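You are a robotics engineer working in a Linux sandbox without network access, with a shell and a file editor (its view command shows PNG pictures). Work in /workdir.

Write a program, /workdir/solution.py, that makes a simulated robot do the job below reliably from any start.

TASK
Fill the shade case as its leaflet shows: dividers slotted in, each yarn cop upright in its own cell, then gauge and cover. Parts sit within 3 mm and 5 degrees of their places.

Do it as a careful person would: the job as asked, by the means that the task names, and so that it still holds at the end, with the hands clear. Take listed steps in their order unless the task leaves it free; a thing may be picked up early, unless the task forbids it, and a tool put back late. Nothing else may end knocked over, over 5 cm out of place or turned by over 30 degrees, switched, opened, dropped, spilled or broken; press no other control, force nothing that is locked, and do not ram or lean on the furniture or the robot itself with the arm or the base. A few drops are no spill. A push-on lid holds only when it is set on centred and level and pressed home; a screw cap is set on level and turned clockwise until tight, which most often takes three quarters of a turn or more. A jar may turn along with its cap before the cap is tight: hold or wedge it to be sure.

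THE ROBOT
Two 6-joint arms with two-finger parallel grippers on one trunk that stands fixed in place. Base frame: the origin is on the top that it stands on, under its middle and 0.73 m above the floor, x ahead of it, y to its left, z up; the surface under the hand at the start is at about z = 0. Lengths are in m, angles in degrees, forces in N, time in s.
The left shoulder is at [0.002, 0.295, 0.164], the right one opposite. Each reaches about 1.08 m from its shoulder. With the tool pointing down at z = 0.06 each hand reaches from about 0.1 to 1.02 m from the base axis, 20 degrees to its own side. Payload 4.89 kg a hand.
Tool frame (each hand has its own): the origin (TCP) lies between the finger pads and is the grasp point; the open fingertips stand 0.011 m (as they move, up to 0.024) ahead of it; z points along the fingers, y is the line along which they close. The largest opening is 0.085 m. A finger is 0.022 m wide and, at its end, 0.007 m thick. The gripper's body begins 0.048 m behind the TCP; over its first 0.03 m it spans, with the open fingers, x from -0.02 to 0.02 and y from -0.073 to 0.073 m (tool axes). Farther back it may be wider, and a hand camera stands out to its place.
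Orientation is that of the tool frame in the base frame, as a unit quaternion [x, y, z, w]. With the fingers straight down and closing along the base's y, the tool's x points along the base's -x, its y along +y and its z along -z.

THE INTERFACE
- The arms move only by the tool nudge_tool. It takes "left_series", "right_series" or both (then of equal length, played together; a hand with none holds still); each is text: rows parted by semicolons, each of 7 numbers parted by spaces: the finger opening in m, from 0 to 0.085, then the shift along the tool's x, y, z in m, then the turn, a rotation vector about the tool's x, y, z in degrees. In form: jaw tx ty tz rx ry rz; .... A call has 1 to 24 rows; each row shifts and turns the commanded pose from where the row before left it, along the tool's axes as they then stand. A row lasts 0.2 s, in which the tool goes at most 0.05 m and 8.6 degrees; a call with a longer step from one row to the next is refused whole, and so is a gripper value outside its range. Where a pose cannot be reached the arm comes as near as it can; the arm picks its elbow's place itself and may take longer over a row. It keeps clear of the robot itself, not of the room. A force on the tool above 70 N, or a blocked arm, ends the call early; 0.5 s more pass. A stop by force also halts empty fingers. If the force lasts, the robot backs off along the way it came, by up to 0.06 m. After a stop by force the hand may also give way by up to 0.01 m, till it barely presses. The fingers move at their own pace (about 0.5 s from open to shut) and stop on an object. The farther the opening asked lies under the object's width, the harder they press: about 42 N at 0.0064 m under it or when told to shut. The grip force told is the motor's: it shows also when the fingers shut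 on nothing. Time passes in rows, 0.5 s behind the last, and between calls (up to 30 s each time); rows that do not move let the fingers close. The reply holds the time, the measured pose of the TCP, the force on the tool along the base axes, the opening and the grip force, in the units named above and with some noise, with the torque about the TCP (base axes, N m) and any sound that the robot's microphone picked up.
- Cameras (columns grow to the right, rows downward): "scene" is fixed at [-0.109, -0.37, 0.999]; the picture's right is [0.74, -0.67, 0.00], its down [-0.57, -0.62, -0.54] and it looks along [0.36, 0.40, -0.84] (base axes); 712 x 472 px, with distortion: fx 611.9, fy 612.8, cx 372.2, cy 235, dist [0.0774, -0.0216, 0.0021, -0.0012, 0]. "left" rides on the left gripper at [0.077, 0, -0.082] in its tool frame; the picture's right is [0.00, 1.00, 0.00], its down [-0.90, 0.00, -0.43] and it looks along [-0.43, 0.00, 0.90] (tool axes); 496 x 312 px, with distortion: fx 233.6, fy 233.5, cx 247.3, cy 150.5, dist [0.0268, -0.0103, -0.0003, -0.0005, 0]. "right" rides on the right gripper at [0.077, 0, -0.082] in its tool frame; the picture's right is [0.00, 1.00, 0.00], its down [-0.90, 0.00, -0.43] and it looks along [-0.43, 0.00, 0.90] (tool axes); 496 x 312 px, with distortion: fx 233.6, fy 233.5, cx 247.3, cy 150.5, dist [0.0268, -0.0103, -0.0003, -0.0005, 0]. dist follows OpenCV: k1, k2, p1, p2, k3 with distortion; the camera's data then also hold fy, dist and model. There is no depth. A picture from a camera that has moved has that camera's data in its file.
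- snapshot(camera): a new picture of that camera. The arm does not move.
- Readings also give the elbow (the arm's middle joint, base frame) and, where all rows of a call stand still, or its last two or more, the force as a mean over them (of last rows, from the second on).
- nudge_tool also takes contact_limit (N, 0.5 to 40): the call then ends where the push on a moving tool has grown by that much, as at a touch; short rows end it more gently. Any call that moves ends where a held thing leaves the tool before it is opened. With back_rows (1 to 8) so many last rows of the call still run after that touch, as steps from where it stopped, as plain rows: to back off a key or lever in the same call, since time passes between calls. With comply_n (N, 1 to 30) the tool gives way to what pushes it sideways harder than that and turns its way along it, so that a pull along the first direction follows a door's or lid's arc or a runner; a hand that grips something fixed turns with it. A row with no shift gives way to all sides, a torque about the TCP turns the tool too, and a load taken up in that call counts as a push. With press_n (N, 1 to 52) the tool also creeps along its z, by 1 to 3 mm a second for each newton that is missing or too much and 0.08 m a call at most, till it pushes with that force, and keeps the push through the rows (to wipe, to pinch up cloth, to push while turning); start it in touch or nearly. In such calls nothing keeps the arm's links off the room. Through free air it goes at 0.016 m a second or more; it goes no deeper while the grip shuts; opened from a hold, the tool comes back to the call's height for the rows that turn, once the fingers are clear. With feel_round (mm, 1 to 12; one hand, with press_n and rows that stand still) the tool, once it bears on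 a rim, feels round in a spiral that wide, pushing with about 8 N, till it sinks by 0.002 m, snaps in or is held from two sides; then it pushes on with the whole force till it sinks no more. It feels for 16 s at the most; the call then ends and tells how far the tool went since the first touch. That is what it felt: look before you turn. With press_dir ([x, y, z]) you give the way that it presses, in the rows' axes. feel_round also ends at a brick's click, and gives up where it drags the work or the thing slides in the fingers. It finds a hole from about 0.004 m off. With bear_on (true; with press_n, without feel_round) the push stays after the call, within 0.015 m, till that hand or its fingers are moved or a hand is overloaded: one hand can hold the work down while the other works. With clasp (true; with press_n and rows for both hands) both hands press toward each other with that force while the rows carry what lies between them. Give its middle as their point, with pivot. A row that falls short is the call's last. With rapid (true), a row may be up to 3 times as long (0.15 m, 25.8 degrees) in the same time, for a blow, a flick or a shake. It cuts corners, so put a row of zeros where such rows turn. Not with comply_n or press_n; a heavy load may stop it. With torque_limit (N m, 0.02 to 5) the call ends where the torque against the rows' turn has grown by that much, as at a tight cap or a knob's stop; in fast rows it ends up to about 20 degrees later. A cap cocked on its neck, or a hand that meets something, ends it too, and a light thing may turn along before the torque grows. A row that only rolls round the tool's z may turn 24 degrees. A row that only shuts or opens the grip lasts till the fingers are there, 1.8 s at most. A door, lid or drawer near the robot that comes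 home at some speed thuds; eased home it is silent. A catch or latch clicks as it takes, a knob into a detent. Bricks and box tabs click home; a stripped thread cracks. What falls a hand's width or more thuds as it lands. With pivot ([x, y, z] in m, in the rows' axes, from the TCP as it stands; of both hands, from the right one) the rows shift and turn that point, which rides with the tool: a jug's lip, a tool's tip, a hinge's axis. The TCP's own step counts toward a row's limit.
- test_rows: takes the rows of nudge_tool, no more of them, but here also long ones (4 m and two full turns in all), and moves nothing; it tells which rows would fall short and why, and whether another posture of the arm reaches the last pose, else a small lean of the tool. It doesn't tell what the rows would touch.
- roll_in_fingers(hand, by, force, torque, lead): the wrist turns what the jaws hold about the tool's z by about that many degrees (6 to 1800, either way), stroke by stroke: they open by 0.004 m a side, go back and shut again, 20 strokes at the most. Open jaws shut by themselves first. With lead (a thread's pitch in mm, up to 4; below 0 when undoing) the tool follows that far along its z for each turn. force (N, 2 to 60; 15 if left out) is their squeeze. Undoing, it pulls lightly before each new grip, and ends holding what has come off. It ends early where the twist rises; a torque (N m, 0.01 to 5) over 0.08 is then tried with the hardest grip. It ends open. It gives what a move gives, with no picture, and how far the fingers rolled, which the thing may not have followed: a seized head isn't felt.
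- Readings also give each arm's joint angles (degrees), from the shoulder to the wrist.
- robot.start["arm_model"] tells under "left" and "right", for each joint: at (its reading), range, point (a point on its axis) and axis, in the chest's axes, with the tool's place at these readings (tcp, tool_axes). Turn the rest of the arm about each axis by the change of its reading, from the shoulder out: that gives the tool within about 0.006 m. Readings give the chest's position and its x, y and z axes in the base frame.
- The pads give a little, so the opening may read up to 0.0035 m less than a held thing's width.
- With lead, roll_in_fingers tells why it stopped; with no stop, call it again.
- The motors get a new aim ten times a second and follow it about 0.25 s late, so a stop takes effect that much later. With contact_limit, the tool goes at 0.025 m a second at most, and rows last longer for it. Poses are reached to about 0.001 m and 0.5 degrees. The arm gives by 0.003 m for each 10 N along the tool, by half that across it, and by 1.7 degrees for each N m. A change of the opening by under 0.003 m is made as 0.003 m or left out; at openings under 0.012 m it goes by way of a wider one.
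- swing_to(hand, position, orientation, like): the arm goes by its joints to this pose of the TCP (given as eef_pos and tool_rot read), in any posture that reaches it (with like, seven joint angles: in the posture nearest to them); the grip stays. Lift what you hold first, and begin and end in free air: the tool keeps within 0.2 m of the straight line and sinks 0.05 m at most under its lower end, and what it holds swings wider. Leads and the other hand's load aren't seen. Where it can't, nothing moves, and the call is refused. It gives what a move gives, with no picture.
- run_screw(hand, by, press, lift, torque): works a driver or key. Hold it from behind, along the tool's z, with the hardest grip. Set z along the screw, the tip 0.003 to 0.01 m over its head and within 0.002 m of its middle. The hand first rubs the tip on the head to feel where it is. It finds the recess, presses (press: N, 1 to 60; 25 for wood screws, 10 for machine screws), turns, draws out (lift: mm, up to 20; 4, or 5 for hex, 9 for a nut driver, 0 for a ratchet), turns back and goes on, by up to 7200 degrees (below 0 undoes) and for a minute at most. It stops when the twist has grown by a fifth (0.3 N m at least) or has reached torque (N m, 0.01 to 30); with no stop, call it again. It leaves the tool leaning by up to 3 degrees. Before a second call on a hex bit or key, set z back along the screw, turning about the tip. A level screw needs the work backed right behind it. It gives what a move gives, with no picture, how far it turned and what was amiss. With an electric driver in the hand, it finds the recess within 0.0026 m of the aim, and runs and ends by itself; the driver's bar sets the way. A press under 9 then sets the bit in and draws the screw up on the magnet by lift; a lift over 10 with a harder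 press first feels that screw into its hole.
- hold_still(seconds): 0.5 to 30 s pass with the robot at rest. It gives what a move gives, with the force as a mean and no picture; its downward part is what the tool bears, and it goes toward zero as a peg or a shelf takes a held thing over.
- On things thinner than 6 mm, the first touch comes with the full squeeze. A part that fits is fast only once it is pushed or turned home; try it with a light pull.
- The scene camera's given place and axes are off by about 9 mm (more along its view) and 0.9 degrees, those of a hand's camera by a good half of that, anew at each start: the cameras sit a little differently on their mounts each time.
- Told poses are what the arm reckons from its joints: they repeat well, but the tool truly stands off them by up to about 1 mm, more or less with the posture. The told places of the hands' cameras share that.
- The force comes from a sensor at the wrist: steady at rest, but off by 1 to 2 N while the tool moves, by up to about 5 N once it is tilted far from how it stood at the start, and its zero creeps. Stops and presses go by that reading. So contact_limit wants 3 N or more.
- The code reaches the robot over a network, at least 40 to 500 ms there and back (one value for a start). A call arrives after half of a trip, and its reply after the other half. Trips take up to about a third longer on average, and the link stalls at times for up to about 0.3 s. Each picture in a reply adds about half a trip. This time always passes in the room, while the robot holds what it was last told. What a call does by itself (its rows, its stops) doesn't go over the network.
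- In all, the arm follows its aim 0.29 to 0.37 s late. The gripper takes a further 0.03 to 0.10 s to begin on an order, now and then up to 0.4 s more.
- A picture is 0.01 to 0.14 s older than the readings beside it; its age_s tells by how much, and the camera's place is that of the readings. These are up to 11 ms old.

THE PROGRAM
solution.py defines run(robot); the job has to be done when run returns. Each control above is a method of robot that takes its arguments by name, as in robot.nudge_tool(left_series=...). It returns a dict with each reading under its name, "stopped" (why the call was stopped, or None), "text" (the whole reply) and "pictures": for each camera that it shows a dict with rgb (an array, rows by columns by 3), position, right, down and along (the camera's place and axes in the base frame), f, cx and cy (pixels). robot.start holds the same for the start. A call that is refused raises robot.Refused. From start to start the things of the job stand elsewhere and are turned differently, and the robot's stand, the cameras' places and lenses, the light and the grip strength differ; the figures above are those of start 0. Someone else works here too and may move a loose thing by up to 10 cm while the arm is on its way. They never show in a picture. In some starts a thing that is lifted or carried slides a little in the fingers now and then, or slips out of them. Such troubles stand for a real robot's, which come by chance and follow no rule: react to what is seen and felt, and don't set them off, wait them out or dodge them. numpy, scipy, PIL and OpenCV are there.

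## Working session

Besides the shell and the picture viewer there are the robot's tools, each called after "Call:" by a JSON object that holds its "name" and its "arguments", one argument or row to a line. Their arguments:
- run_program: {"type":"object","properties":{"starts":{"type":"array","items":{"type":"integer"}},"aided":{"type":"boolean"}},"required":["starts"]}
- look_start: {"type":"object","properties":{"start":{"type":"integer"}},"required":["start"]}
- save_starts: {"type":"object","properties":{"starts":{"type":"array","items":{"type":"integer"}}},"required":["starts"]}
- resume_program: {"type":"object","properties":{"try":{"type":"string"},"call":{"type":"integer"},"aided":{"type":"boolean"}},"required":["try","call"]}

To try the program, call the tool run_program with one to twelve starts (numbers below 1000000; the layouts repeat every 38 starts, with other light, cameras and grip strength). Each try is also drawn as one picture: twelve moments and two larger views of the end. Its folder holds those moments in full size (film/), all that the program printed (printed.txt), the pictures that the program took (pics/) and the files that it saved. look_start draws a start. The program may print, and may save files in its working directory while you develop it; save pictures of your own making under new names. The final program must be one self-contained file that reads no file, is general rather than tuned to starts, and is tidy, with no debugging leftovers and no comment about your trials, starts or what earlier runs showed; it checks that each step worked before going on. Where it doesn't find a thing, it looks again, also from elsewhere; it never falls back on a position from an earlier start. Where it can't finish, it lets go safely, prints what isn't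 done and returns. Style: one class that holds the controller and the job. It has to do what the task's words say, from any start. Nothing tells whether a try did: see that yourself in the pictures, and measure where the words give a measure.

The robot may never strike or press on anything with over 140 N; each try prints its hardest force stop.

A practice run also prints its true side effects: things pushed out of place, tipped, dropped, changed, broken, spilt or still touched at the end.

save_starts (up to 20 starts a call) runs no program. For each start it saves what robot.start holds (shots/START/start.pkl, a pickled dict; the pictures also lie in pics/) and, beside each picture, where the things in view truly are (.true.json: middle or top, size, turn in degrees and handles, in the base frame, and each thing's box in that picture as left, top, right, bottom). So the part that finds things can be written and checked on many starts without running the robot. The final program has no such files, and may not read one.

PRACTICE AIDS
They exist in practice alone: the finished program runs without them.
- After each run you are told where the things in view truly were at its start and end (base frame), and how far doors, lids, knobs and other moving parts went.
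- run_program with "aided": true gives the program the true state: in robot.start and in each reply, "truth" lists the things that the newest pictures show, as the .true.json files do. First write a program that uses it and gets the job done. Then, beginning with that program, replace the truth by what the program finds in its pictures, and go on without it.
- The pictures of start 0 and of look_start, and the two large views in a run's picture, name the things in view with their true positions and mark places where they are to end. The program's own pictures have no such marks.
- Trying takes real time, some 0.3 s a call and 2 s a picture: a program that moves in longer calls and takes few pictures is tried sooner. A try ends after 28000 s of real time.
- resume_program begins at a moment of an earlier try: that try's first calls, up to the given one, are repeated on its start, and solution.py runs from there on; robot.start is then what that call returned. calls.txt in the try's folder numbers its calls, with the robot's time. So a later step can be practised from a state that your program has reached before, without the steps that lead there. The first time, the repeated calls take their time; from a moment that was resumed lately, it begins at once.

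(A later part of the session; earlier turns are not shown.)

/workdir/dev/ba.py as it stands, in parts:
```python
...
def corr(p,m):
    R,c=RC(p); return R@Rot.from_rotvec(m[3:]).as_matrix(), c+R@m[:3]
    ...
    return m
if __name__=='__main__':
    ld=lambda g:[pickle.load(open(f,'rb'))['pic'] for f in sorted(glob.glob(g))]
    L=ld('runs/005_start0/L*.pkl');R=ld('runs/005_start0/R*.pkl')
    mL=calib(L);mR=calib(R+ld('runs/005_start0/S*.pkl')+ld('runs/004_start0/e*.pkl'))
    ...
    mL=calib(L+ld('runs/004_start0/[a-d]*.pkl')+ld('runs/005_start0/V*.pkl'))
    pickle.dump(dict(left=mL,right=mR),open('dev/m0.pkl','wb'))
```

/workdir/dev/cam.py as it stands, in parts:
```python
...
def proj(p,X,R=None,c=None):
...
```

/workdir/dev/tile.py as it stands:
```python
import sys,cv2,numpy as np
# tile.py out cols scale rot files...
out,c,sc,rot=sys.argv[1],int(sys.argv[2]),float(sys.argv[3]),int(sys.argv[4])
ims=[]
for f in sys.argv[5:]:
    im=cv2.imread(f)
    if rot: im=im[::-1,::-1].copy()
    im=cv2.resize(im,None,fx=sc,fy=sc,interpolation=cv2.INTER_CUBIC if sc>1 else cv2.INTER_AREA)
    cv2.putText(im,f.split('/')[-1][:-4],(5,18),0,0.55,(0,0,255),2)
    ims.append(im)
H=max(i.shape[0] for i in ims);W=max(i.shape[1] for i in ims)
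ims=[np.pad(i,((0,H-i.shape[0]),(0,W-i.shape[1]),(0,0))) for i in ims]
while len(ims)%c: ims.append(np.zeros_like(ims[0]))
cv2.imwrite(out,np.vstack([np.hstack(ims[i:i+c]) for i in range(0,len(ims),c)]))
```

```bash
cd /workdir; cat > dev/casefit.py <<'E'
import sys,glob; sys.path.insert(0,'dev')
from ba import *
np.set_printoptions(suppress=True,precision=3,linewidth=180)
names='xb xf yo xi yi gw sx sw sl px0 px1 py pz pitch bias'.split()
D0=np.array([0.081,-0.0975,0.1067,0.0735,0.0987,0.0025,-0.0855,0.003,0.0355,0.089,-0.1055,0.115,-0.032,0.05,0])
def seg(a,b,n,dark,tag):
    a=np.array(a,float);b=np.array(b,float);t=(np.arange(n)+.5)/n
    return [(a+(b-a)*k,(b-a)/np.linalg.norm(b-a),np.array(dark,float),tag) for k in t]
def model(D):
    xb,xf,yo,xi,yi,gw,sx,sw,sl,px0,px1,py,pz,pt,_=D
    E=[]
    E+=seg([xb,-.1,0],[xb,.1,0],30,[-1,0,0],0)+seg([xf,-.1,0],[xf,.1,0],30,[1,0,0],1)
    for s in (1,-1):
        E+=seg([-.09,s*yo,0],[.075,s*yo,0],25,[0,-s,0],2)
        for c in (-.075,-.025,.025,.075): E+=seg([s*xi,c-.019,0],[s*xi,c+.019,0],6,[-s,0,0],3)
        for c in (-.05,0,.05): E+=seg([c-.019,s*yi,0],[c+.019,s*yi,0],6,[0,-s,0],4)
        for t in (1,-1):
            for c in (-1,0,1): E+=seg([s*xi,c*pt+t*gw,-.003],[s*xi,c*pt+t*gw,-.026],4,[0,-t,0],5)
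            for c in (-.5,.5): E+=seg([c*pt+t*gw,s*yi,-.003],[c*pt+t*gw,s*yi,-.026],4,[-t,0,0],6)
        E+=seg([sx+s*sw,-.032,0],[sx+s*sw,.032,0],12,[-s,0,0],7)+seg([sx-.001,s*sl,0],[sx+.001,s*sl,0],2,[0,-s,0],8)
    return [np.array(a) for a in zip(*E)]
def visible(P,tag,dark,c):
    v=np.ones(len(P),bool); to=c-P
    o=tag<=2; v[o]=((to*dark).sum(1)>0.3*to[:,2])[o]
    i=(tag==3)|(tag==4); v[i]=((to*dark).sum(1)>0.1*to[:,2])[i]
    g=tag==5; v[g]=(-to[:,0]*np.sign(P[:,0])>0.3*to[:,2])[g]
    g=tag==6; v[g]=(-to[:,1]*np.sign(P[:,1])>0.3*to[:,2])[g]
    return v
MASK=np.full((312,496),255,np.uint8)
cv2.fillPoly(MASK,[np.array([[0,235],[80,240],[125,190],[172,188],[172,312],[0,312]]),np.array([[496,235],[416,240],[371,190],[322,188],[322,312],[496,312]])],0)
MASK[:3]=0;MASK[-3:]=0;MASK[:,:3]=0;MASK[:,-3:]=0
def search(g,uv,n,rng):
    s=np.arange(-rng-1,rng+1.01,0.5); t=np.c_[-n[:,1],n[:,0]]
    prof=0
    for k in (-1,0,1):
        q=(uv+k*t)[:,None]+s[None,:,None]*n[:,None]
        prof=prof+cv2.remap(g,q[...,0].astype('f4'),q[...,1].astype('f4'),cv2.INTER_CUBIC)/3
    d=(prof[:,:-2]-prof[:,2:]); s=s[1:-1]
    k=np.argmax(d[:,1:-1]*np.exp(-.5*(s[1:-1]/rng)**2),1)+1; i=np.arange(len(d))
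    for _ in range(2):
        k=np.clip(k+(d[i,k+1]>d[i,k])*1-(d[i,k-1]>d[i,k])*1,1,d.shape[1]-2)
    a,b,c=d[i,k-1],d[i,k],d[i,k+1]
    off=s[k]+0.5*np.clip(0.5*(a-c)/np.minimum(a-2*b+c,-1e-9),-1,1)
    return off,b*(b>=a)*(b>=c)
def run(P,x,free,gamma=1.0,verbose=True):
    G=[((cv2.cvtColor(p['rgb'],cv2.COLOR_RGB2GRAY)/255.)**gamma*255).astype('f4') for p in P]
    def world(x):
        M=model(x[10:]); R=Rot.from_euler('z',x[9]).as_matrix(); return M,R,x[6:9]
    for rng in (8,4,2,2,1.5):
        M,Rw,o=world(x); obs=[]
        for p,g in zip(P,G):
            R,c=corr(p,x[:6]); X=M[0]@Rw.T+o
            uv=proj(p,X,R,c); t=proj(p,X+1e-4*M[1]@Rw.T,R,c)-uv; t/=np.linalg.norm(t,axis=1,keepdims=True)
            n=np.c_[-t[:,1],t[:,0]]; n*=np.sign(((proj(p,X+1e-4*M[2]@Rw.T,R,c)-uv)*n).sum(1))[:,None]
            v=visible(M[0],M[3],M[2],(c-o)@Rw)&(MASK[np.clip(uv[:,1].astype(int),0,311),np.clip(uv[:,0].astype(int),0,495)]>0)
            if rng>3: v&=M[3]<5
            off,st=search(g,uv,n,rng); v&=st>3*(1 if gamma==1 else .4)
            obs.append((v,uv[v]+off[v,None]*n[v],n[v]))
        def res(z):
            y=x.copy();y[free]=z; M,Rw,o=world(y); X=M[0]@Rw.T+o
            return np.concatenate([((q-proj(p,X[v],*corr(p,y[:6])))*n).sum(1)-y[-1] for p,(v,q,n) in zip(P,obs)])
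        r=least_squares(res,x[free],loss='cauchy',f_scale=max(.25,rng/6),x_scale='jac'); x=x.copy();x[free]=r.x
    e=r.fun; tag=np.concatenate([M[3][v] for v,_,_ in obs]); vi=np.concatenate([np.full(v.sum(),i) for i,(v,_,_) in enumerate(obs)])
    if verbose:
        print('n',len(e),'mad',np.median(abs(e)),'mount',x[:3]*1000,np.degrees(x[3:6]),'case',x[6:9]*1000,np.degrees(x[9]))
        print(dict(zip(names,np.round(x[10:]*1000,2).tolist())))
        print('tag',[(t,int((tag==t).sum()),round(float(np.median(e[tag==t])),2),round(float(np.median(abs(e[tag==t]))),2)) for t in range(9) if (tag==t).any()])
        print('view',np.array([np.median(abs(e[vi==i])) for i in range(len(P))]))
    return x
if __name__=='__main__':
    ld=lambda g:[pickle.load(open(f,'rb'))['pic'] for f in sorted(glob.glob(g))]
    L=ld('runs/005_start0/L*.pkl')+ld('runs/004_start0/c*.pkl');R=ld('runs/005_start0/R*.pkl')
    x0=np.r_[np.zeros(6),0.356,0.091,0.047,0,D0]
    free=list(range(10))+[10+names.index(k) for k in 'xb xf yo xi yi gw sx sw sl bias'.split()]
    for gam in (1,2.2):
        x=run(L,x0,list(range(10)),gam,False); xl=run(L,x,free+[10+names.index('pitch')],gam)
        x=run(R,x0,list(range(10)),gam,False); xr=run(R,x,free,gam)
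        if gam==1: pickle.dump(dict(left=xl[:6],right=xr[:6]),open('dev/m0.pkl','wb'))
E
time python3 dev/casefit.py
```

```text
n 2289 mad 0.24819189458588453 mount [ 1.044 -0.278 -5.2  ] [-0.393 -0.048  0.635] case [356.392  91.297  48.548] 0.04974769061705743
{'xb': 80.93, 'xf': -97.32, 'yo': 105.94, 'xi': 73.09, 'yi': 97.97, 'gw': 105494255828.1, 'sx': -84.77, 'sw': 2.96, 'sl': 35.61, 'px0': 89.0, 'px1': -105.5, 'py': 115.0, 'pz': -32.0, 'pitch': 50.0, 'bias': 89.0}
tag [(0, 342, 0.02, 0.5), (1, 171, 0.05, 0.23), (2, 473, 0.04, 0.34), (3, 446, -0.01, 0.22), (4, 473, -0.03, 0.18), (7, 326, 0.01, 0.14), (8, 58, 0.01, 0.15)]
view [0.205 0.194 0.342 0.254 0.141 0.344 0.22  0.58  0.314 0.404 0.141 0.163 0.447 0.817 0.132 0.288 0.211 0.341]
n 813 mad 0.13173236074416383 mount [ 2.282 -3.865 -6.966] [-0.091 -0.238 -0.069] case [355.604  89.841  48.06 ] 0.034897765411174
{'xb': 82.12, 'xf': -99.1, 'yo': 107.81, 'xi': 74.64, 'yi': 99.95, 'gw': -709464351.44, 'sx': -86.08, 'sw': 3.34, 'sl': 36.6, 'px0': 89.0, 'px1': -105.5, 'py': 115.0, 'pz': -32.0, 'pitch': 50.0, 'bias': 326.71}
tag [(0, 126, 0.01, 0.14), (1, 41, 0.25, 0.28), (2, 147, 0.06, 0.25), (3, 153, -0.03, 0.13), (4, 187, -0.01, 0.1), (7, 139, 0.0, 0.09), (8, 20, -0.0, 0.14)]
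view [0.226 0.133 0.147 0.116 0.093 0.106]
n 2798 mad 0.252048609666531 mount [ 1.148 -0.237 -5.215] [-0.392 -0.071  0.604] case [356.26   91.279  48.624] 0.029734112986755986
{'xb': 80.79, 'xf': -96.9, 'yo': 105.68, 'xi': 72.96, 'yi': 97.89, 'gw': 2.12, 'sx': -84.58, 'sw': 3.05, 'sl': 35.66, 'px0': 89.0, 'px1': -105.5, 'py': 115.0, 'pz': -32.0, 'pitch': 49.97, 'bias': -272.04}
tag [(0, 340, 0.01, 0.5), (1, 173, 0.06, 0.27), (2, 466, 0.04, 0.33), (3, 436, -0.05, 0.23), (4, 469, -0.03, 0.21), (5, 280, 0.02, 0.27), (6, 247, 0.01, 0.26), (7, 329, 0.0, 0.14), (8, 58, -0.01, 0.2)]
view [0.199 0.215 0.293 0.205 0.188 0.277 0.227 0.605 0.467 0.356 0.168 0.19  0.3   0.68  0.13  0.325 0.26  0.364]
n 1009 mad 0.14970509235693075 mount [ 2.388 -4.154 -2.669] [-0.166 -0.273 -0.069] case [355.633  89.875  47.627] 0.026816845378397687
{'xb': 80.26, 'xf': -96.7, 'yo': 105.45, 'xi': 73.0, 'yi': 97.86, 'gw': 2.15, 'sx': -84.51, 'sw': 3.09, 'sl': 35.8, 'px0': 89.0, 'px1': -105.5, 'py': 115.0, 'pz': -32.0, 'pitch': 50.0, 'bias': -226.67}
tag [(0, 124, 0.02, 0.18), (1, 41, 0.2, 0.29), (2, 149, 0.05, 0.29), (3, 152, -0.03, 0.13), (4, 187, -0.01, 0.08), (5, 114, -0.02, 0.14), (6, 83, 0.09, 0.15), (7, 139, -0.01, 0.13), (8, 20, -0.01, 0.12)]
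view [0.207 0.164 0.144 0.125 0.121 0.15 ]
real	0m19.518s
user	0m34.645s
sys	0m0.180s
```

```bash
cd /workdir; cat > dev/base.py <<'E'
import numpy as np, cv2, pickle, time
from scipy.spatial.transform import Rotation as Rot
np.set_printoptions(suppress=True,linewidth=200)
DOWN=np.diag([-1.,1.,-1.])
def Rz(d): return Rot.from_euler('z',d,degrees=True).as_matrix()
def Ry(d): return Rot.from_euler('y',d,degrees=True).as_matrix()
def Rx(d): return Rot.from_euler('x',d,degrees=True).as_matrix()
CAMP=np.array([0.077,0,-0.082])
class B:
    def __init__(s,robot):
        s.r=robot; s.last=robot.start; s.jaw={'left':.085,'right':.085}; s.n=0
        s.cmd={h:s.pose(h) for h in s.jaw}
    def pose(s,h):
        return np.array(s.last[h+'_eef_pos']),Rot.from_quat(s.last[h+'_tool_rot']).as_matrix()
    def go(s,h,p=None,R=None,jaw=None,step=0.045,wait=0,tag='',**kw):
        p0,R0=s.cmd[h]
        if R is None: R=R0
        if p is None: p=p0
        if jaw is not None: s.jaw[h]=jaw
        p=np.array(p,float)
        rv=Rot.from_matrix(R0.T@R).as_rotvec()
        n=int(max(1,np.ceil(np.linalg.norm(p-p0)/step),np.ceil(np.degrees(np.linalg.norm(rv))/8)))
        rows=[];Rc=R0
        for i in range(n):
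            d=Rc.T@(p-p0)/n
            rows.append(' '.join('%.6f'%v for v in [s.jaw[h],*d,*np.degrees(rv/n)]))
            Rc=Rc@Rot.from_rotvec(rv/n).as_matrix()
        rows+=['%.4f 0 0 0 0 0 0'%s.jaw[h]]*wait
        s.cmd[h]=(p,R)
        for i in range(0,len(rows),24):
            s.last=s.r.nudge_tool(**{h+'_series':'; '.join(rows[i:i+24])},**kw)
            if s.last['stopped']: print('STOP',s.last['stopped']); s.cmd[h]=s.pose(h); break
        p1,R1=s.pose(h); L=s.last
        print(tag,h,'at',p1,'err',np.round((p1-p)*1000,1),np.round(np.degrees(Rot.from_matrix(R1@R.T).as_rotvec()),2),'F',L[h+'_wrist_force'],L[h+'_wrist_torque'],'w',L[h+'_width'],L[h+'_finger_force'],'t',L['clock'],[k for k in L if 'sound' in k or 'heard' in k])
        return s.last
    def camgo(s,h,c,R):
        return s.go(h,np.array(c)-R@CAMP,R,wait=2)
    def view(s,h,name,tgt,dist,az,tilt):
        R=Rz(az)@Ry(-tilt)@DOWN
        al=R@np.array([-0.43,0,0.903])
        s.camgo(h,np.array(tgt)-dist*al,R); s.snap(h,name)
    def snap(s,h,name):
        r=s.r.snapshot(camera=h)
        p=r['pictures'][h]
        pickle.dump(dict(pic=p,read={k:v for k,v in s.last.items() if k!='pictures'}),open(name+'.pkl','wb'))
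        cv2.imwrite(name+'.png',p['rgb'][...,::-1])
        return r
E
cat dev/base.py > solution.py; cat >> solution.py <<'E'
def run(robot):
    b=B(robot); h='right'
    b.go('left',[0.4,0.33,0.25],DOWN)
    b.go(h,[0.42,-0.07,0.12],DOWN,jaw=0.025,wait=2); b.snap(h,'a0')
    b.go(h,[0.42,-0.07,0.051],contact_limit=6); b.snap(h,'a1')
    b.go(h,jaw=0.0,wait=2); b.snap(h,'a2')
    b.go(h,[0.42,-0.07,0.16],step=0.02)
    b.go(h,[0.36,0.0,0.2],wait=2); b.snap(h,'a3')
    b.view('left','b0',[0.36,0.0,0.175],0.2,-90,64.5)
    b.view('left','b1',[0.285,0.0,0.175],0.14,-90,64.5)
    b.go('left',[0.3,0.2,0.25],DOWN)
    b.go(h,[0.40,0.0,0.2],Rz(-90)@DOWN,wait=2)
    b.view('left','b2',[0.40,0.075,0.175],0.14,-90,64.5)
    b.go('left',[0.4,0.33,0.25],DOWN)
    b.go(h,[0.36,0.0,0.16],DOWN)
    C=np.array([0.3556,0.0899,0])
    b.go(h,C+[0,0,0.094],wait=2); b.snap(h,'c0')
    for dx,dy in [(0,0),(0,.8),(0,1.5),(0,2.2),(0,-.8),(0,-1.5),(0,-2.2),(.8,0),(1.5,0),(2.2,0),(-.8,0),(-1.5,0),(-2.2,0)]:
        q=C+[dx/1000,dy/1000,0]
        b.go(h,q+[0,0,0.094],tag='over %s %s'%(dx,dy))
        r=b.go(h,q+[0,0,0.05],step=0.003,contact_limit=6,tag='   down')
        if dx==0 and dy==0: print(r['text']); b.snap(h,'c1')
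        b.go(h,q+[0,0,0.094],DOWN,step=0.01,tag='   up')
    b.snap(h,'c2')
E
```

```text
(no output)
```

Call:
{"name": "run_program", "arguments": {
  "starts": [0],
  "aided": true
}}

```text
start 0: the program ran to its end; ended at 89 s after 63 calls; force stops 0; side effects: shade short is still touched; picture: runs/008_start0/film.png
truly, at the start (base frame, m): long divider middle [0.225, 0.37, 0.026], turned -90.0 degrees; long divider middle [0.275, 0.37, 0.026], turned -90.0 degrees; short divider middle [0.42, -0.07, 0.026], turned 0.0 degrees; short divider middle [0.42, -0.11, 0.026], turned 0.0 degrees; short divider middle [0.42, -0.15, 0.026], turned 0.0 degrees; red yarn cop middle [0.402, -0.405, 0.018], turned -1.0 degrees; pink yarn cop middle [0.202, -0.013, 0.044], turned 88.0 degrees; orange yarn cop middle [0.491, -0.263, 0.044], turned -149.0 degrees; yellow yarn cop middle [0.434, -0.221, 0.044], turned -90.0 degrees; green yarn cop middle [0.28, -0.339, 0.044], turned 48.0 degrees; teal yarn cop middle [0.375, -0.276, 0.044], turned -100.0 degrees; blue yarn cop middle [0.296, -0.084, 0.044], turned 159.0 degrees; purple yarn cop middle [0.229, -0.272, 0.044], turned 177.0 degrees; white yarn cop middle [0.524, 0.003, 0.044], turned 31.0 degrees; grey yarn cop middle [0.298, -0.157, 0.044], turned -118.0 degrees; brown yarn cop middle [0.498, -0.203, 0.044], turned -12.0 degrees
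truly, at the end (base frame, m): long divider middle [0.225, 0.37, 0.026], turned -90.0 degrees; long divider middle [0.275, 0.37, 0.026], turned -90.0 degrees; short divider middle [0.354, 0.09, 0.069], turned 0.0 degrees; short divider middle [0.42, -0.11, 0.026], turned 0.0 degrees; short divider middle [0.42, -0.15, 0.026], turned 0.0 degrees; red yarn cop middle [0.402, -0.405, 0.018], turned -1.0 degrees; pink yarn cop middle [0.202, -0.013, 0.044], turned 88.0 degrees; orange yarn cop middle [0.491, -0.263, 0.044], turned -148.0 degrees; yellow yarn cop middle [0.434, -0.221, 0.044], turned -90.0 degrees; green yarn cop middle [0.28, -0.339, 0.044], turned 48.0 degrees; teal yarn cop middle [0.375, -0.276, 0.044], turned -100.0 degrees; blue yarn cop middle [0.296, -0.084, 0.044], turned 160.0 degrees; purple yarn cop middle [0.229, -0.272, 0.044], turned 177.0 degrees; white yarn cop middle [0.524, 0.003, 0.044], turned 31.0 degrees; grey yarn cop middle [0.298, -0.157, 0.044], turned -118.0 degrees; brown yarn cop middle [0.498, -0.203, 0.044], turned -12.0 degrees
rr [-0.  -0.6  0.3] [ 0.23 -0.23 -0.11] F [-0.1, -0.6, -0.3] [0.08, -0.01, 0.0] w 0.004 38.1 t 74.9 []
over 2.2 0 right at [0.3587 0.0893 0.094 ] err [ 0.9 -0.6  0. ] [ 0.23 -0.11 -0.11] F [-0.6, -0.2, -0.3] [0.02, -0.09, 0.01] w 0.004 37.3 t 75.8 []
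STOP stopped in row 5 (right hand): the force on the tool changed by as much as was asked; the commanded pose now lies on the row's line, as far along as the tool got
   down right at [0.3587 0.0895 0.087 ] err [ 0.9 -0.4 37. ] [ 0.23 -0.23 -0.11] F [-0.7, 0.8, 0.8] [-0.09, -0.14, 0.01] w 0.004 37.9 t 77.3 []
   up right at [0.3574 0.0899 0.0945] err [-0.4  0.   0.5] [-0.11  0.11 -0.11] F [-1.1, 0.1, -0.4] [-0.02, -0.15, 0.01] w 0.004 38.2 t 78.3 []
over -0.8 0 right at [0.3544 0.09   0.0941] err [-0.4  0.1  0.1] [-0.11  0.11 -0.11] F [-0.4, 0.6, 0.1] [-0.07, -0.05, -0.01] w 0.004 37.8 t 79.2 []
STOP stopped in row 5 (right hand): the force on the tool changed by as much as was asked; the commanded pose now lies on the row's line, as far along as the tool got
   down right at [0.3549 0.0899 0.0874] err [ 0.1  0.  37.4] [-0.11  0.34  0.  ] F [0.3, -0.4, -0.7] [0.03, -0.1, 0.01] w 0.004 37.4 t 80.8 []
   up right at [0.3536 0.0899 0.0941] err [-1.2  0.   0.1] [-0.11 -0.34  0.  ] F [-0.9, 0.3, -0.4] [-0.03, -0.14, 0.0] w 0.004 37.8 t 81.7 []
over -1.5 0 right at [0.3538 0.0899 0.0941] err [-0.3  0.   0.1] [-0.11 -0.34  0.  ] F [-0.9, -0.1, -0.3] [0.02, -0.15, 0.0] w 0.004 38.0 t 82.7 []
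STOP stopped in row 5 (right hand): the force on the tool changed by as much as was asked; the commanded pose now lies on the row's line, as far along as the tool got
   down right at [0.3544 0.0901 0.0882] err [ 0.3  0.2 38.2] [-0.11 -0.34  0.  ] F [-0.6, 0.1, 0.9] [0.03, -0.16, -0.01] w 0.004 37.7 t 84.2 []
   up right at [0.3529 0.09   0.0945] err [-1.2  0.1  0.5] [0.23 0.11 0.  ] F [-0.4, -0.3, -0.7] [0.02, -0.05, 0.0] w 0.004 37.4 t 85.2 []
over -2.2 0 right at [0.353  0.0899 0.0944] err [-0.4  0.   0.4] [0.23 0.11 0.  ] F [-0.5, -0.3, -0.6] [0.03, -0.07, 0.01] w 0.004 37.8 t 86.1 []
STOP stopped in row 4 (right hand): the force on the tool changed by as much as was asked; the commanded pose now lies on the row's line, as far along as the tool got
   down right at [0.3523 0.0897 0.0886] err [-1.1 -0.2 38.6] [0.23 0.11 0.  ] F [-0.3, -0.4, 0.9] [0.05, -0.02, 0.01] w 0.004 37.5 t 87.6 []
   up right at [0.3538 0.0898 0.0938] err [ 0.4 -0.1 -0.2] [-0.11 -0.34  0.  ] F [-1.0, 0.4, -0.2] [-0.04, -0.14, 0.0] w 0.004 37.4 t 88.5 []
```

```bash
cd /workdir; R=$(ls -d runs/*|tail -1); cat $R/printed.txt | sed 's/  */ /g' | head -120;  python3 dev/tile.py dev/v/t.png 3 1.3 1 $R/[abc]?.png
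```

```text
 left at [0.3995 0.3307 0.2498] err [-0.5 0.7 -0.2] [-0.23 0. 0. ] F [0.9, -1.3, 0.0] [0.2, 0.11, -0.01] w 0.0853 0.1 t 2.3 []
 right at [ 0.4199 -0.0695 0.1199] err [-0.1 0.5 -0.1] [0. 0. 0.] F [-0.1, 0.3, 0.1] [-0.04, -0.02, 0.01] w 0.0244 0.0 t 4.8 []
 right at [ 0.4199 -0.0695 0.0508] err [-0.1 0.5 -0.2] [ 0. 0. -0.11] F [-0.5, 0.2, 1.0] [-0.02, -0.07, 0.01] w 0.0244 0.0 t 8.5 []
 right at [ 0.4198 -0.0695 0.0508] err [-0.2 0.5 -0.2] [0. 0. 0.] F [-0.6, 0.3, 0.9] [-0.05, -0.1, 0.02] w 0.004 38.1 t 10.2 []
 right at [ 0.4194 -0.0697 0.1604] err [-0.6 0.3 0.4] [ 0. 0. -0.11] F [-0.7, 0.7, -0.4] [-0.09, -0.1, -0.01] w 0.004 38.5 t 12.3 []
 right at [0.36 0.0005 0.1999] err [ 0. 0.5 -0.1] [ 0. 0. -0.11] F [-0.7, -0.1, -0.3] [0.04, -0.1, 0.0] w 0.004 37.9 t 14.1 []
 left at [0.3598 0.0934 0.2098] err [-0.2 0.5 0.5] [ 0.04 0. -0. ] F [0.3, 1.3, 1.7] [0.16, 0.0, -0.06] w 0.0853 0.1 t 18.2 []
 left at [0.284 0.0331 0.2101] err [-1. 0.2 0.8] [ 0.04 -0.05 0.22] F [0.0, 1.6, 1.7] [0.15, -0.04, -0.03] w 0.0853 0.1 t 20.1 []
 left at [0.2994 0.2014 0.2505] err [-0.6 1.4 0.5] [-0.34 0. 0.11] F [0.3, -0.2, 0.5] [0.03, 0.03, -0.01] w 0.0853 0.0 t 23.9 []
 right at [0.4002 0.0003 0.2005] err [0.2 0.3 0.5] [ 0.08 -0.24 0.16] F [-1.5, 0.2, -0.2] [-0.01, -0.2, 0.0] w 0.004 38.9 t 27.4 []
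 left at [0.3998 0.1084 0.2097] err [-0.2 0.5 0.4] [-0.03 0.02 0.18] F [0.0, 1.8, 1.4] [0.08, -0.01, -0.02] w 0.0853 0.1 t 31.3 []
 left at [0.3993 0.3307 0.2503] err [-0.7 0.7 0.3] [-0.11 -0.11 -0.11] F [0.1, -0.5, 0.8] [0.06, 0.02, -0.01] w 0.0853 0.0 t 35.0 []
 right at [0.3601 0.0002 0.1606] err [0.1 0.2 0.6] [ 0.23 0. -0.11] F [-0.3, 0.7, 0.8] [-0.1, -0.06, 0.0] w 0.004 37.4 t 38.2 []
 right at [0.3554 0.0902 0.0941] err [-0.2 0.3 0.1] [ 0.23 0. -0.23] F [-0.6, -0.1, -0.1] [0.01, -0.09, 0.02] w 0.004 37.5 t 39.9 []
over 0 0 right at [0.3554 0.0902 0.0941] err [-0.2 0.3 0.1] [ 0.11 0. -0.23] F [-0.5, 0.0, -0.2] [0.01, -0.07, 0.01] w 0.004 37.4 t 41.0 []
STOP stopped in row 15 (right hand): the force on the tool changed by as much as was asked; the commanded pose now lies on the row's line, as far along as the tool got
 down right at [0.3556 0.0902 0.0567] err [0. 0.3 6.7] [ 0.23 0. -0.23] F [-0.7, 0.5, 1.0] [-0.07, -0.1, 0.02] w 0.004 38.3 t 44.7 []
clock: 44.7
left_eef_pos: [0.3995, 0.3309, 0.2499]
left_tool_rot: [0.001, 1.0, -0.001, -0.001]
left_wrist_force: [0.4, -0.5, 1.0]
left_wrist_torque: [0.07, 0.05, -0.01]
left_width: 0.0853
left_finger_force: 0.0
left_joint angles: [-7.8, -22.4, 0.0, 121.9, 99.4, 89.9, -7.9]
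left_elbow: [-0.0989, 0.3908, 0.5571]
right_eef_pos: [0.3556, 0.0902, 0.0567]
right_tool_rot: [0.002, 1.0, 0.002, 0.0]
right_wrist_force: [-0.7, 0.5, 1.0]
right_wrist_torque: [-0.07, -0.1, 0.02]
right_width: 0.004
right_finger_force: 38.3
right_joint angles: [46.7, 24.2, 0.0, 106.0, 130.3, 89.9, 46.9]
right_elbow: [0.1738, -0.288, 0.552]
right joints allow a turn about the tool's z of: [120.0, -220.0]
chest position: [0.0001, 0.0001, 0.1639]
chest axes: [[1.0, 0.0, 0.0], [0.0, 1.0, 0.0], [0.0, 0.0, 1.0]]
stopped in row 15 (right hand): the force on the tool changed by as much as was asked; the commanded pose now lies on the row's line, as far along as the tool got
 up right at [0.3552 0.0898 0.0943] err [-0.4 -0.1 0.3] [-0.23 0.34 0.34] F [-0.9, -0.2, -0.4] [0.04, -0.13, -0.01] w 0.004 37.6 t 46.4 []
over 0 0.8 right at [0.3558 0.0908 0.0943] err [0.2 0.1 0.3] [-0.23 0.34 0.34] F [-0.7, -0.5, -0.2] [0.07, -0.11, -0.01] w 0.004 38.1 t 47.4 []
STOP stopped in row 5 (right hand): the force on the tool changed by as much as was asked; the commanded pose now lies on the row's line, as far along as the tool got
 down right at [0.3562 0.0905 0.0874] err [ 0.6 -0.2 37.4] [-0.23 -0.11 0.23] F [-0.3, 0.5, 0.3] [-0.07, -0.04, 0.0] w 0.004 38.4 t 49.0 []
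 up right at [0.3552 0.0915 0.0938] err [-0.4 0.8 -0.2] [-0.23 -0.11 0.23] F [-0.6, 0.3, 0.0] [-0.03, -0.09, -0.01] w 0.004 37.9 t 49.9 []
over 0 1.5 right at [0.3552 0.0915 0.0937] err [-0.4 0.1 -0.3] [-0.23 -0.11 0.23] F [-0.5, 0.4, 0.1] [-0.05, -0.07, 0.0] w 0.004 37.7 t 50.9 []
STOP stopped in row 5 (right hand): the force on the tool changed by as much as was asked; the commanded pose now lies on the row's line, as far along as the tool got
 down right at [0.355 0.0911 0.0875] err [-0.6 -0.3 37.5] [-0.23 -0.11 0.23] F [-0.3, -0.3, -0.3] [0.02, -0.03, 0.03] w 0.004 38.3 t 52.5 []
 up right at [0.3558 0.092 0.0944] err [0.2 0.6 0.4] [ 0.11 0.34 -0.34] F [-0.3, -0.1, -0.5] [0.03, -0.04, 0.01] w 0.004 37.6 t 53.4 []
over 0 2.2 right at [0.3555 0.0934 0.0945] err [-0.1 1.3 0.5] [ 0.11 0.34 -0.34] F [-0.6, -0.2, -0.5] [0.04, -0.1, 0.01] w 0.004 38.3 t 54.3 []
STOP stopped in row 5 (right hand): the force on the tool changed by as much as was asked; the commanded pose now lies on the row's line, as far along as the tool got
 down right at [0.3557 0.0936 0.0888] err [ 0.1 1.5 38.8] [ 0.11 0.34 -0.34] F [-0.5, 0.2, -0.5] [-0.02, -0.09, 0.02] w 0.004 37.9 t 55.9 []
 up right at [0.3555 0.0917 0.0939] err [-0.1 -0.4 -0.1] [ 0.11 -0.34 0.23] F [-1.0, 0.2, 0.0] [-0.05, -0.14, 0.0] w 0.004 38.0 t 56.8 []
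over 0 -0.8 right at [0.3556 0.0886 0.0937] err [ 0. -0.5 -0.3] [ 0.11 -0.34 0.23] F [-0.8, 0.9, -0.7] [-0.12, -0.12, 0.0] w 0.004 37.9 t 57.7 []
STOP stopped in row 5 (right hand): the force on the tool changed by as much as was asked; the commanded pose now lies on the row's line, as far along as the tool got
 down right at [0.3555 0.0885 0.0874] err [-0.1 -0.6 37.4] [0.23 0. 0. ] F [-1.0, 0.5, 0.6] [-0.04, -0.16, 0.0] w 0.004 37.3 t 59.3 []
 up right at [0.3555 0.0884 0.0942] err [-0.1 -0.7 0.2] [ 0. -0.34 0. ] F [-0.5, 0.0, -0.5] [0.01, -0.07, 0.01] w 0.004 38.6 t 60.3 []
over 0 -1.5 right at [0.3555 0.0884 0.094 ] err [-0.1 0. 0. ] [ 0. -0.34 0. ] F [-0.7, 0.2, -0.7] [-0.02, -0.1, 0.01] w 0.004 37.6 t 61.2 []
STOP stopped in row 7 (right hand): the force on the tool changed by as much as was asked; the commanded pose now lies on the row's line, as far along as the tool got
 down right at [0.3559 0.0889 0.0814] err [ 0.3 0.5 31.4] [ 0. -0.34 0. ] F [-0.4, 0.7, 0.0] [0.03, -0.05, 0.01] w 0.004 38.2 t 63.2 []
 up right at [0.3553 0.0874 0.0945] err [-0.3 -1. 0.5] [-0.34 0. 0. ] F [0.3, 0.3, -0.8] [-0.04, 0.04, 0.0] w 0.004 38.0 t 64.3 []
over 0 -2.2 right at [0.3554 0.0876 0.0944] err [-0.2 -0.1 0.4] [-0.34 0. 0. ] F [0.2, 0.5, -0.7] [-0.07, 0.01, 0.0] w 0.004 38.3 t 65.4 []
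STOP stopped in row 5 (right hand): the force on the tool changed by as much as was asked; the commanded pose now lies on the row's line, as far along as the tool got
 down right at [0.3554 0.0883 0.0882] err [-0.2 0.6 38.2] [-0.11 0.23 -0.11] F [-0.2, 2.1, 0.4] [0.1, -0.21, 0.07] w 0.004 37.1 t 67.0 []
 up right at [0.3553 0.0865 0.0939] err [-0.3 -1.2 -0.1] [-0.23 0.23 -0.11] F [0.1, 0.1, 0.0] [0.0, 0.01, 0.0] w 0.004 37.6 t 67.9 []
over 0.8 0 right at [0.3563 0.0893 0.0939] err [-0.1 -0.6 -0.1] [-0.23 0.23 -0.11] F [-0.3, 0.0, 0.3] [0.03, -0.05, 0.0] w 0.004 38.1 t 68.8 []
STOP stopped in row 4 (right hand): the force on the tool changed by as much as was asked; the commanded pose now lies on the row's line, as far along as the tool got
 down right at [0.3564 0.0894 0.0874] err [-0. -0.5 37.4] [-0.23 0.23 -0.11] F [-1.6, 0.5, 1.2] [-0.07, -0.16, 0.0] w 0.004 37.8 t 70.5 []
 up right at [0.3566 0.0895 0.0938] err [ 0.2 -0.4 -0.2] [ 0.23 -0.23 0.46] F [-1.0, -0.4, -0.6] [0.06, -0.16, 0.0] w 0.004 38.1 t 71.4 []
over 1.5 0 right at [0.3571 0.0888 0.0937] err [-0. -1.1 -0.3] [ 0.23 -0.23 0.46] F [-0.7, -0.3, 0.1] [0.05, -0.12, -0.01] w 0.004 37.8 t 72.3 []
STOP stopped in row 5 (right hand): the force on the tool changed by as much as was asked; the commanded pose now lies on the row's line, as far along as the tool got
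 down right at [0.3569 0.0895 0.0871] err [-0.2 -0.4 37.1] [ 0.23 -0.11 0.46] F [-0.9, -0.3, -0.2] [0.1, -0.1, -0.01] w 0.004 38.0 t 73.9 []
 up right at [0.3571 0.0893 0.0943] err [-0. -0.6 0.3] [ 0.23 -0.23 -0.11] F [-0.1, -0.6, -0.3] [0.08, -0.01, 0.0] w 0.004 38.1 t 74.9 []
over 2.2 0 right at [0.3587 0.0893 0.094 ] err [ 0.9 -0.6 0. ] [ 0.23 -0.11 -0.11] F [-0.6, -0.2, -0.3] [0.02, -0.09, 0.01] w 0.004 37.3 t 75.8 []
STOP stopped in row 5 (right hand): the force on the tool changed by as much as was asked; the commanded pose now lies on the row's line, as far along as the tool got
 down right at [0.3587 0.0895 0.087 ] err [ 0.9 -0.4 37. ] [ 0.23 -0.23 -0.11] F [-0.7, 0.8, 0.8] [-0.09, -0.14, 0.01] w 0.004 37.9 t 77.3 []
 up right at [0.3574 0.0899 0.0945] err [-0.4 0. 0.5] [-0.11 0.11 -0.11] F [-1.1, 0.1, -0.4] [-0.02, -0.15, 0.01] w 0.004 38.2 t 78.3 []
over -0.8 0 right at [0.3544 0.09 0.0941] err [-0.4 0.1 0.1] [-0.11 0.11 -0.11] F [-0.4, 0.6, 0.1] [-0.07, -0.05, -0.01] w 0.004 37.8 t 79.2 []
STOP stopped in row 5 (right hand): the force on the tool changed by as much as was asked; the commanded pose now lies on the row's line, as far along as the tool got
 down right at [0.3549 0.0899 0.0874] err [ 0.1 0. 37.4] [-0.11 0.34 0. ] F [0.3, -0.4, -0.7] [0.03, -0.1, 0.01] w 0.004 37.4 t 80.8 []
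 up right at [0.3536 0.0899 0.0941] err [-1.2 0. 0.1] [-0.11 -0.34 0. ] F [-0.9, 0.3, -0.4] [-0.03, -0.14, 0.0] w 0.004 37.8 t 81.7 []
over -1.5 0 right at [0.3538 0.0899 0.0941] err [-0.3 0. 0.1] [-0.11 -0.34 0. ] F [-0.9, -0.1, -0.3] [0.02, -0.15, 0.0] w 0.004 38.0 t 82.7 []
STOP stopped in row 5 (right hand): the force on the tool changed by as much as was asked; the commanded pose now lies on the row's line, as far along as the tool got
 down right at [0.3544 0.0901 0.0882] err [ 0.3 0.2 38.2] [-0.11 -0.34 0. ] F [-0.6, 0.1, 0.9] [0.03, -0.16, -0.01] w 0.004 37.7 t 84.2 []
 up right at [0.3529 0.09 0.0945] err [-1.2 0.1 0.5] [0.23 0.11 0. ] F [-0.4, -0.3, -0.7] [0.02, -0.05, 0.0] w 0.004 37.4 t 85.2 []
over -2.2 0 right at [0.353 0.0899 0.0944] err [-0.4 0. 0.4] [0.23 0.11 0. ] F [-0.5, -0.3, -0.6] [0.03, -0.07, 0.01] w 0.004 37.8 t 86.1 []
STOP stopped in row 4 (right hand): the force on the tool changed by as much as was asked; the commanded pose now lies on the row's line, as far along as the tool got
 down right at [0.3523 0.0897 0.0886] err [-1.1 -0.2 38.6] [0.23 0.11 0. ] F [-0.3, -0.4, 0.9] [0.05, -0.02, 0.01] w 0.004 37.5 t 87.6 []
 up right at [0.3538 0.0898 0.0938] err [ 0.4 -0.1 -0.2] [-0.11 -0.34 0. ] F [-1.0, 0.4, -0.2] [-0.04, -0.14, 0.0] w 0.004 37.4 t 88.5 []
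```

View /workdir/dev/v/t.png

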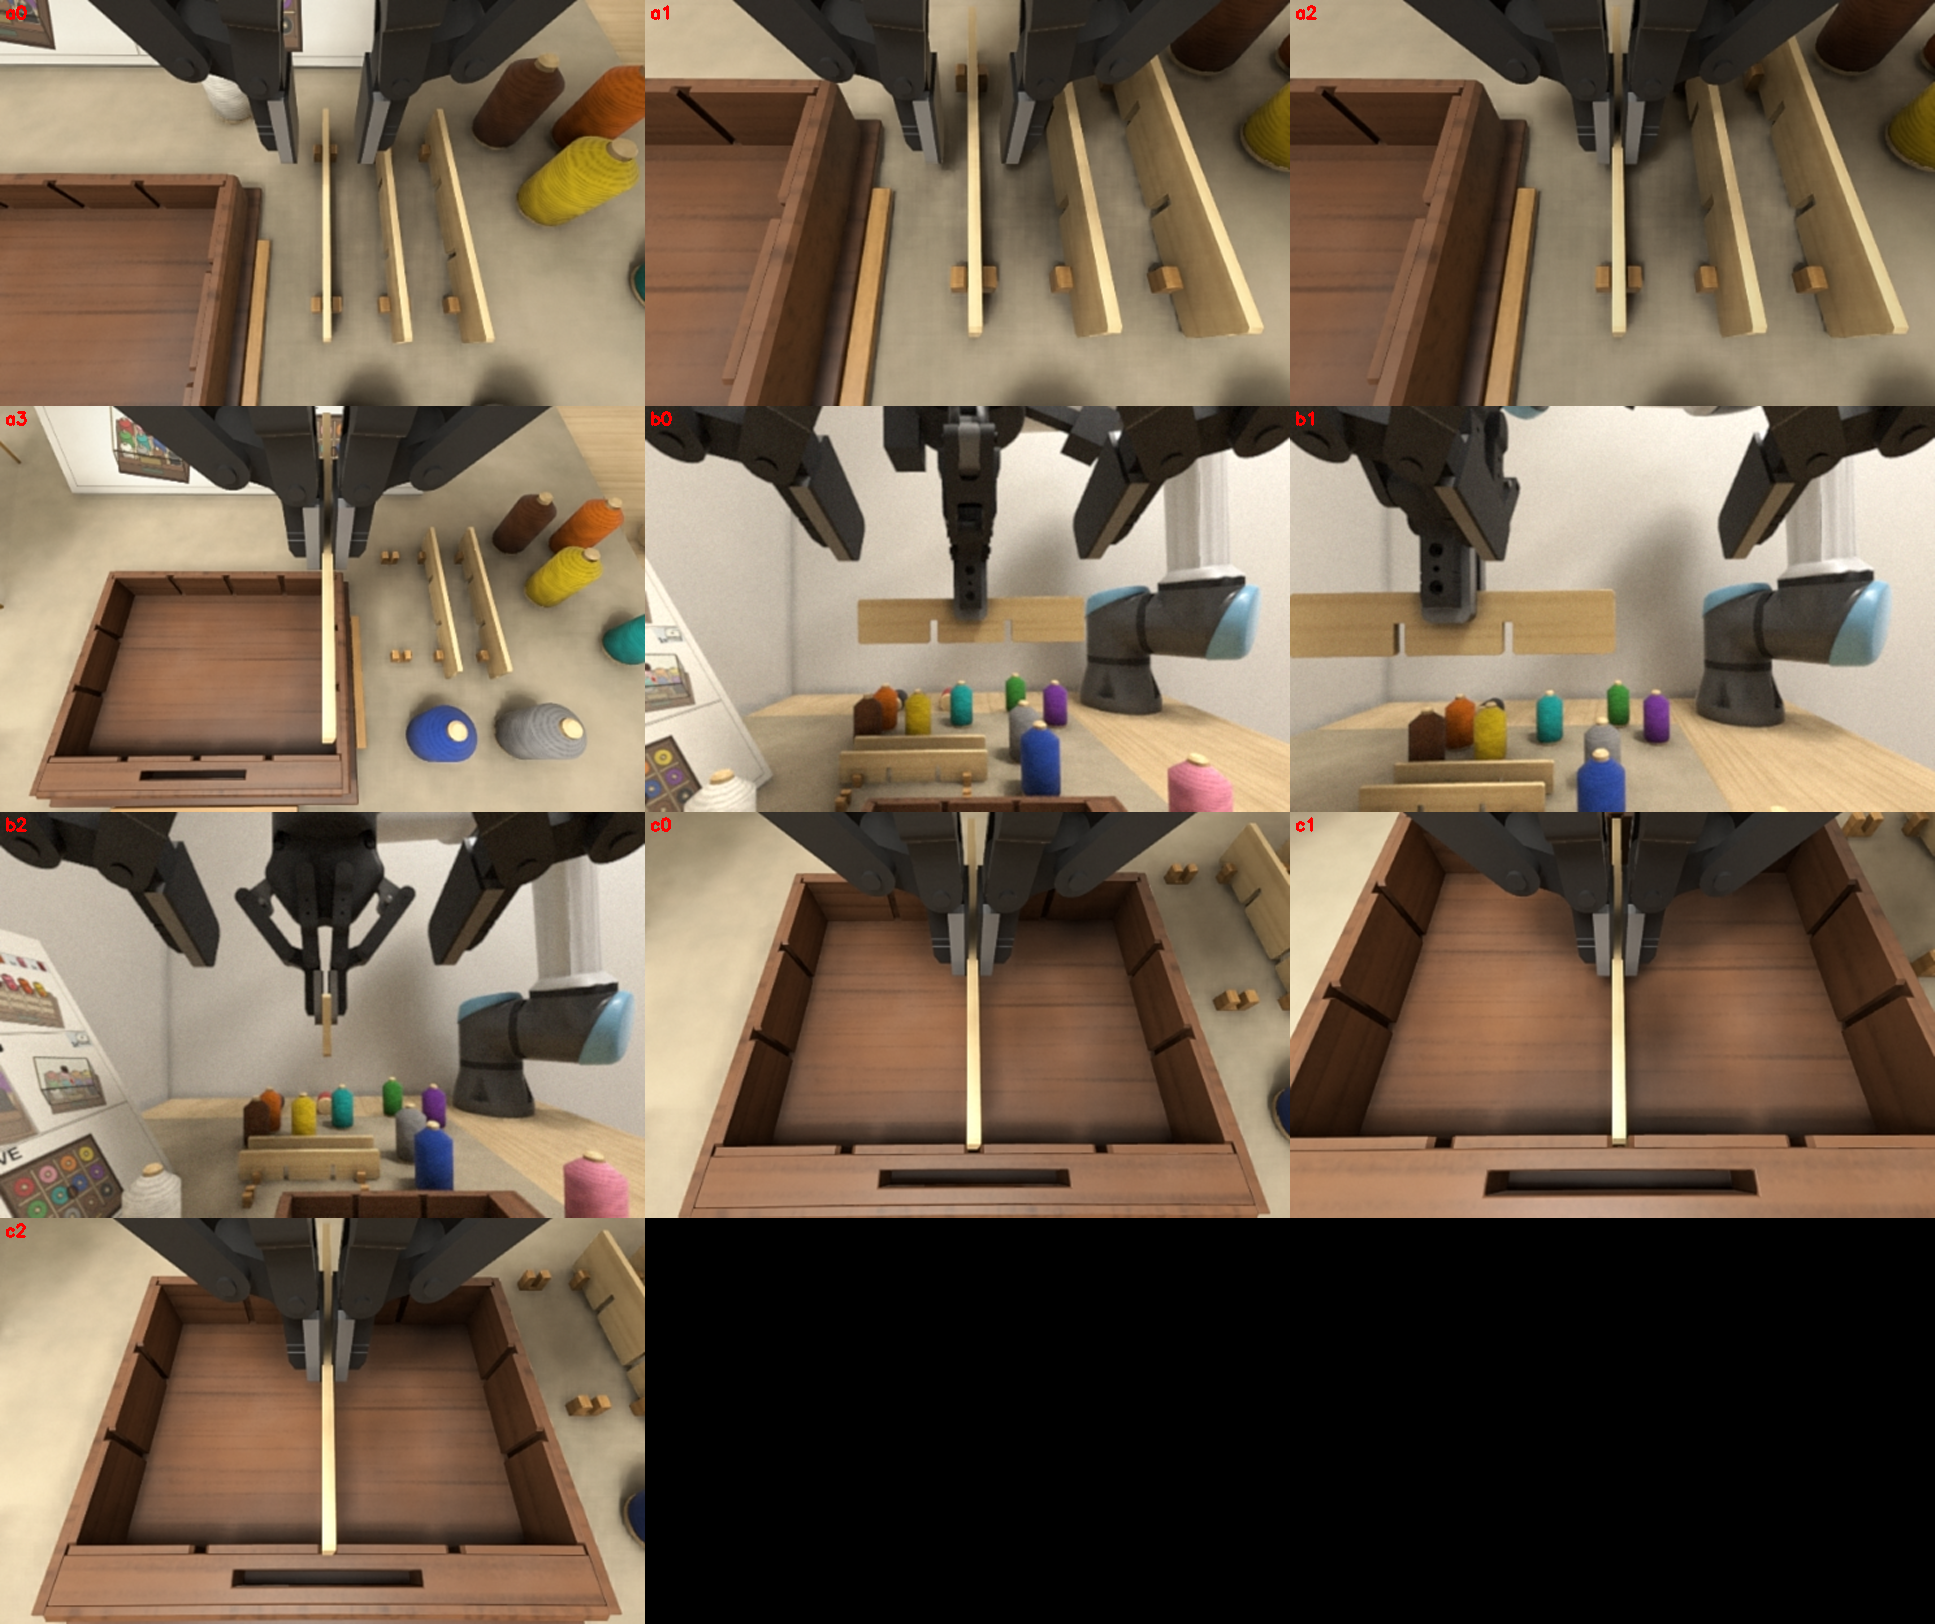

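```bash
cd /workdir; cat >> dev/base.py <<'E'
    def path(s,h,poses,tag='',**kw):
        p0,R0=s.cmd[h]; rows=[]
        for p,R in poses:
            rows.append(' '.join('%.6f'%v for v in [s.jaw[h],*(R0.T@(p-p0)),*np.degrees(Rot.from_matrix(R0.T@R).as_rotvec())])); p0,R0=p,R
        s.cmd[h]=(p0,R0)
        s.last=L=s.r.nudge_tool(**{h+'_series':'; '.join(rows)},**kw)
        p1,R1=s.pose(h)
        if L['stopped']: print('STOP',L['stopped'][:100]); s.cmd[h]=(p1,R1)
        print(tag,h,'at',p1,'err',np.round((p1-p0)*1000,1),np.round(np.degrees(Rot.from_matrix(R1@R0.T).as_rotvec()),2),'F',L[h+'_wrist_force'],L[h+'_wrist_torque'],'t',L['clock'])
        if 'press_n' in kw: s.cmd[h]=(np.r_[p0[:2],p1[2]],R0)
        return L
E
cat dev/base.py > solution.py; cat >> solution.py <<'E'
def run(robot):
    b=B(robot); h='right'
    b.go('left',[0.5,0.5,0.3],DOWN)
    R=Rz(90)@DOWN
    b.go(h,[0.36,0.0,0.2],R,jaw=0.025)
    b.go(h,[0.275,0.345,0.12],R,wait=2); b.snap(h,'a0')
    b.go(h,[0.275,0.345,0.051],contact_limit=6)
    b.go(h,jaw=0.0,wait=2); b.snap(h,'a2')
    b.go(h,[0.275,0.345,0.12],step=0.02)
    C=np.array([0.3556+0.025,0.0899,0.0477])
    g=np.array([0,-0.025,0.040])  # tcp relative to the middle of the lower edge
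    def pose(dx,dy,dz,yaw,pitch):
        # pivot: the lower corner A at -y
        A=C+[dx/1000,-0.1005+dy/1000,dz/1000]; Q=Rz(yaw)@Rx(pitch)
        return A+Q@(g+[0,0.1005,0]),Q@R
    b.go(h,*pose(0,0,20,0,0),wait=2); b.snap(h,'c0')
    rng=np.random.default_rng(0)
    for k in range(8):
        ex,ey,et=np.round(rng.uniform(-1,1,3)*[1,1,0.4],2) if k else (0,0,0)
        print('--- errors',ex,ey,et)
        P=lambda dx,dy,dz,yaw,pitch: pose(dx+ex,dy+ey,dz,yaw+et,pitch)
        b.go(h,*P(0,1.0,4,0,1.5),tag='over')
        b.go(h,*P(0,1.0,-3,0,1.5),step=0.002,contact_limit=3,tag='touch')
        z=(b.cmd[h][0][2]-P(0,1,0,0,1.5)[0][2])*1000
        b.path(h,[P(dx,1.0,z,0,1.5) for dx in (0,0,.5,1,1.5,1,.5,0,-.5,-1,-1.5,-1,-.5,0)],press_n=4,tag='wigA')
        z=(b.cmd[h][0][2]-P(0,1,0,0,1.5)[0][2])*1000; print('z',z)
        if z>-15:
            b.path(h,[P(0,dy,z,yw,1.5) for dy,yw in ((0,0),(-1,0),(-1.5,0),(-1.5,.25),(-1.5,.5),(-1.5,.75),(-1.5,.5),(-1.5,.25),(-1.5,0),(-1.5,-.25),(-1.5,-.5),(-1.5,-.75),(-1.5,-.5),(-1.5,-.25),(-1,0),(0,0))],press_n=4,tag='wigB')
            z=(b.cmd[h][0][2]-P(0,0,0,0,1.5)[0][2])*1000; print('z',z)
        b.go(h,*P(0,0,z-1,0,0),tag='level')
        b.go(h,*P(0,0,-34,0,0),step=0.003,contact_limit=10,tag='down')
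        if k<2: b.snap(h,'d%d'%k)
        b.go(h,*P(0,0,6,0,0),step=0.01,tag='up')
    b.go(h,*pose(0,0,20,0,0),wait=2); b.snap(h,'c1')
E
```

```text
(no output)
```

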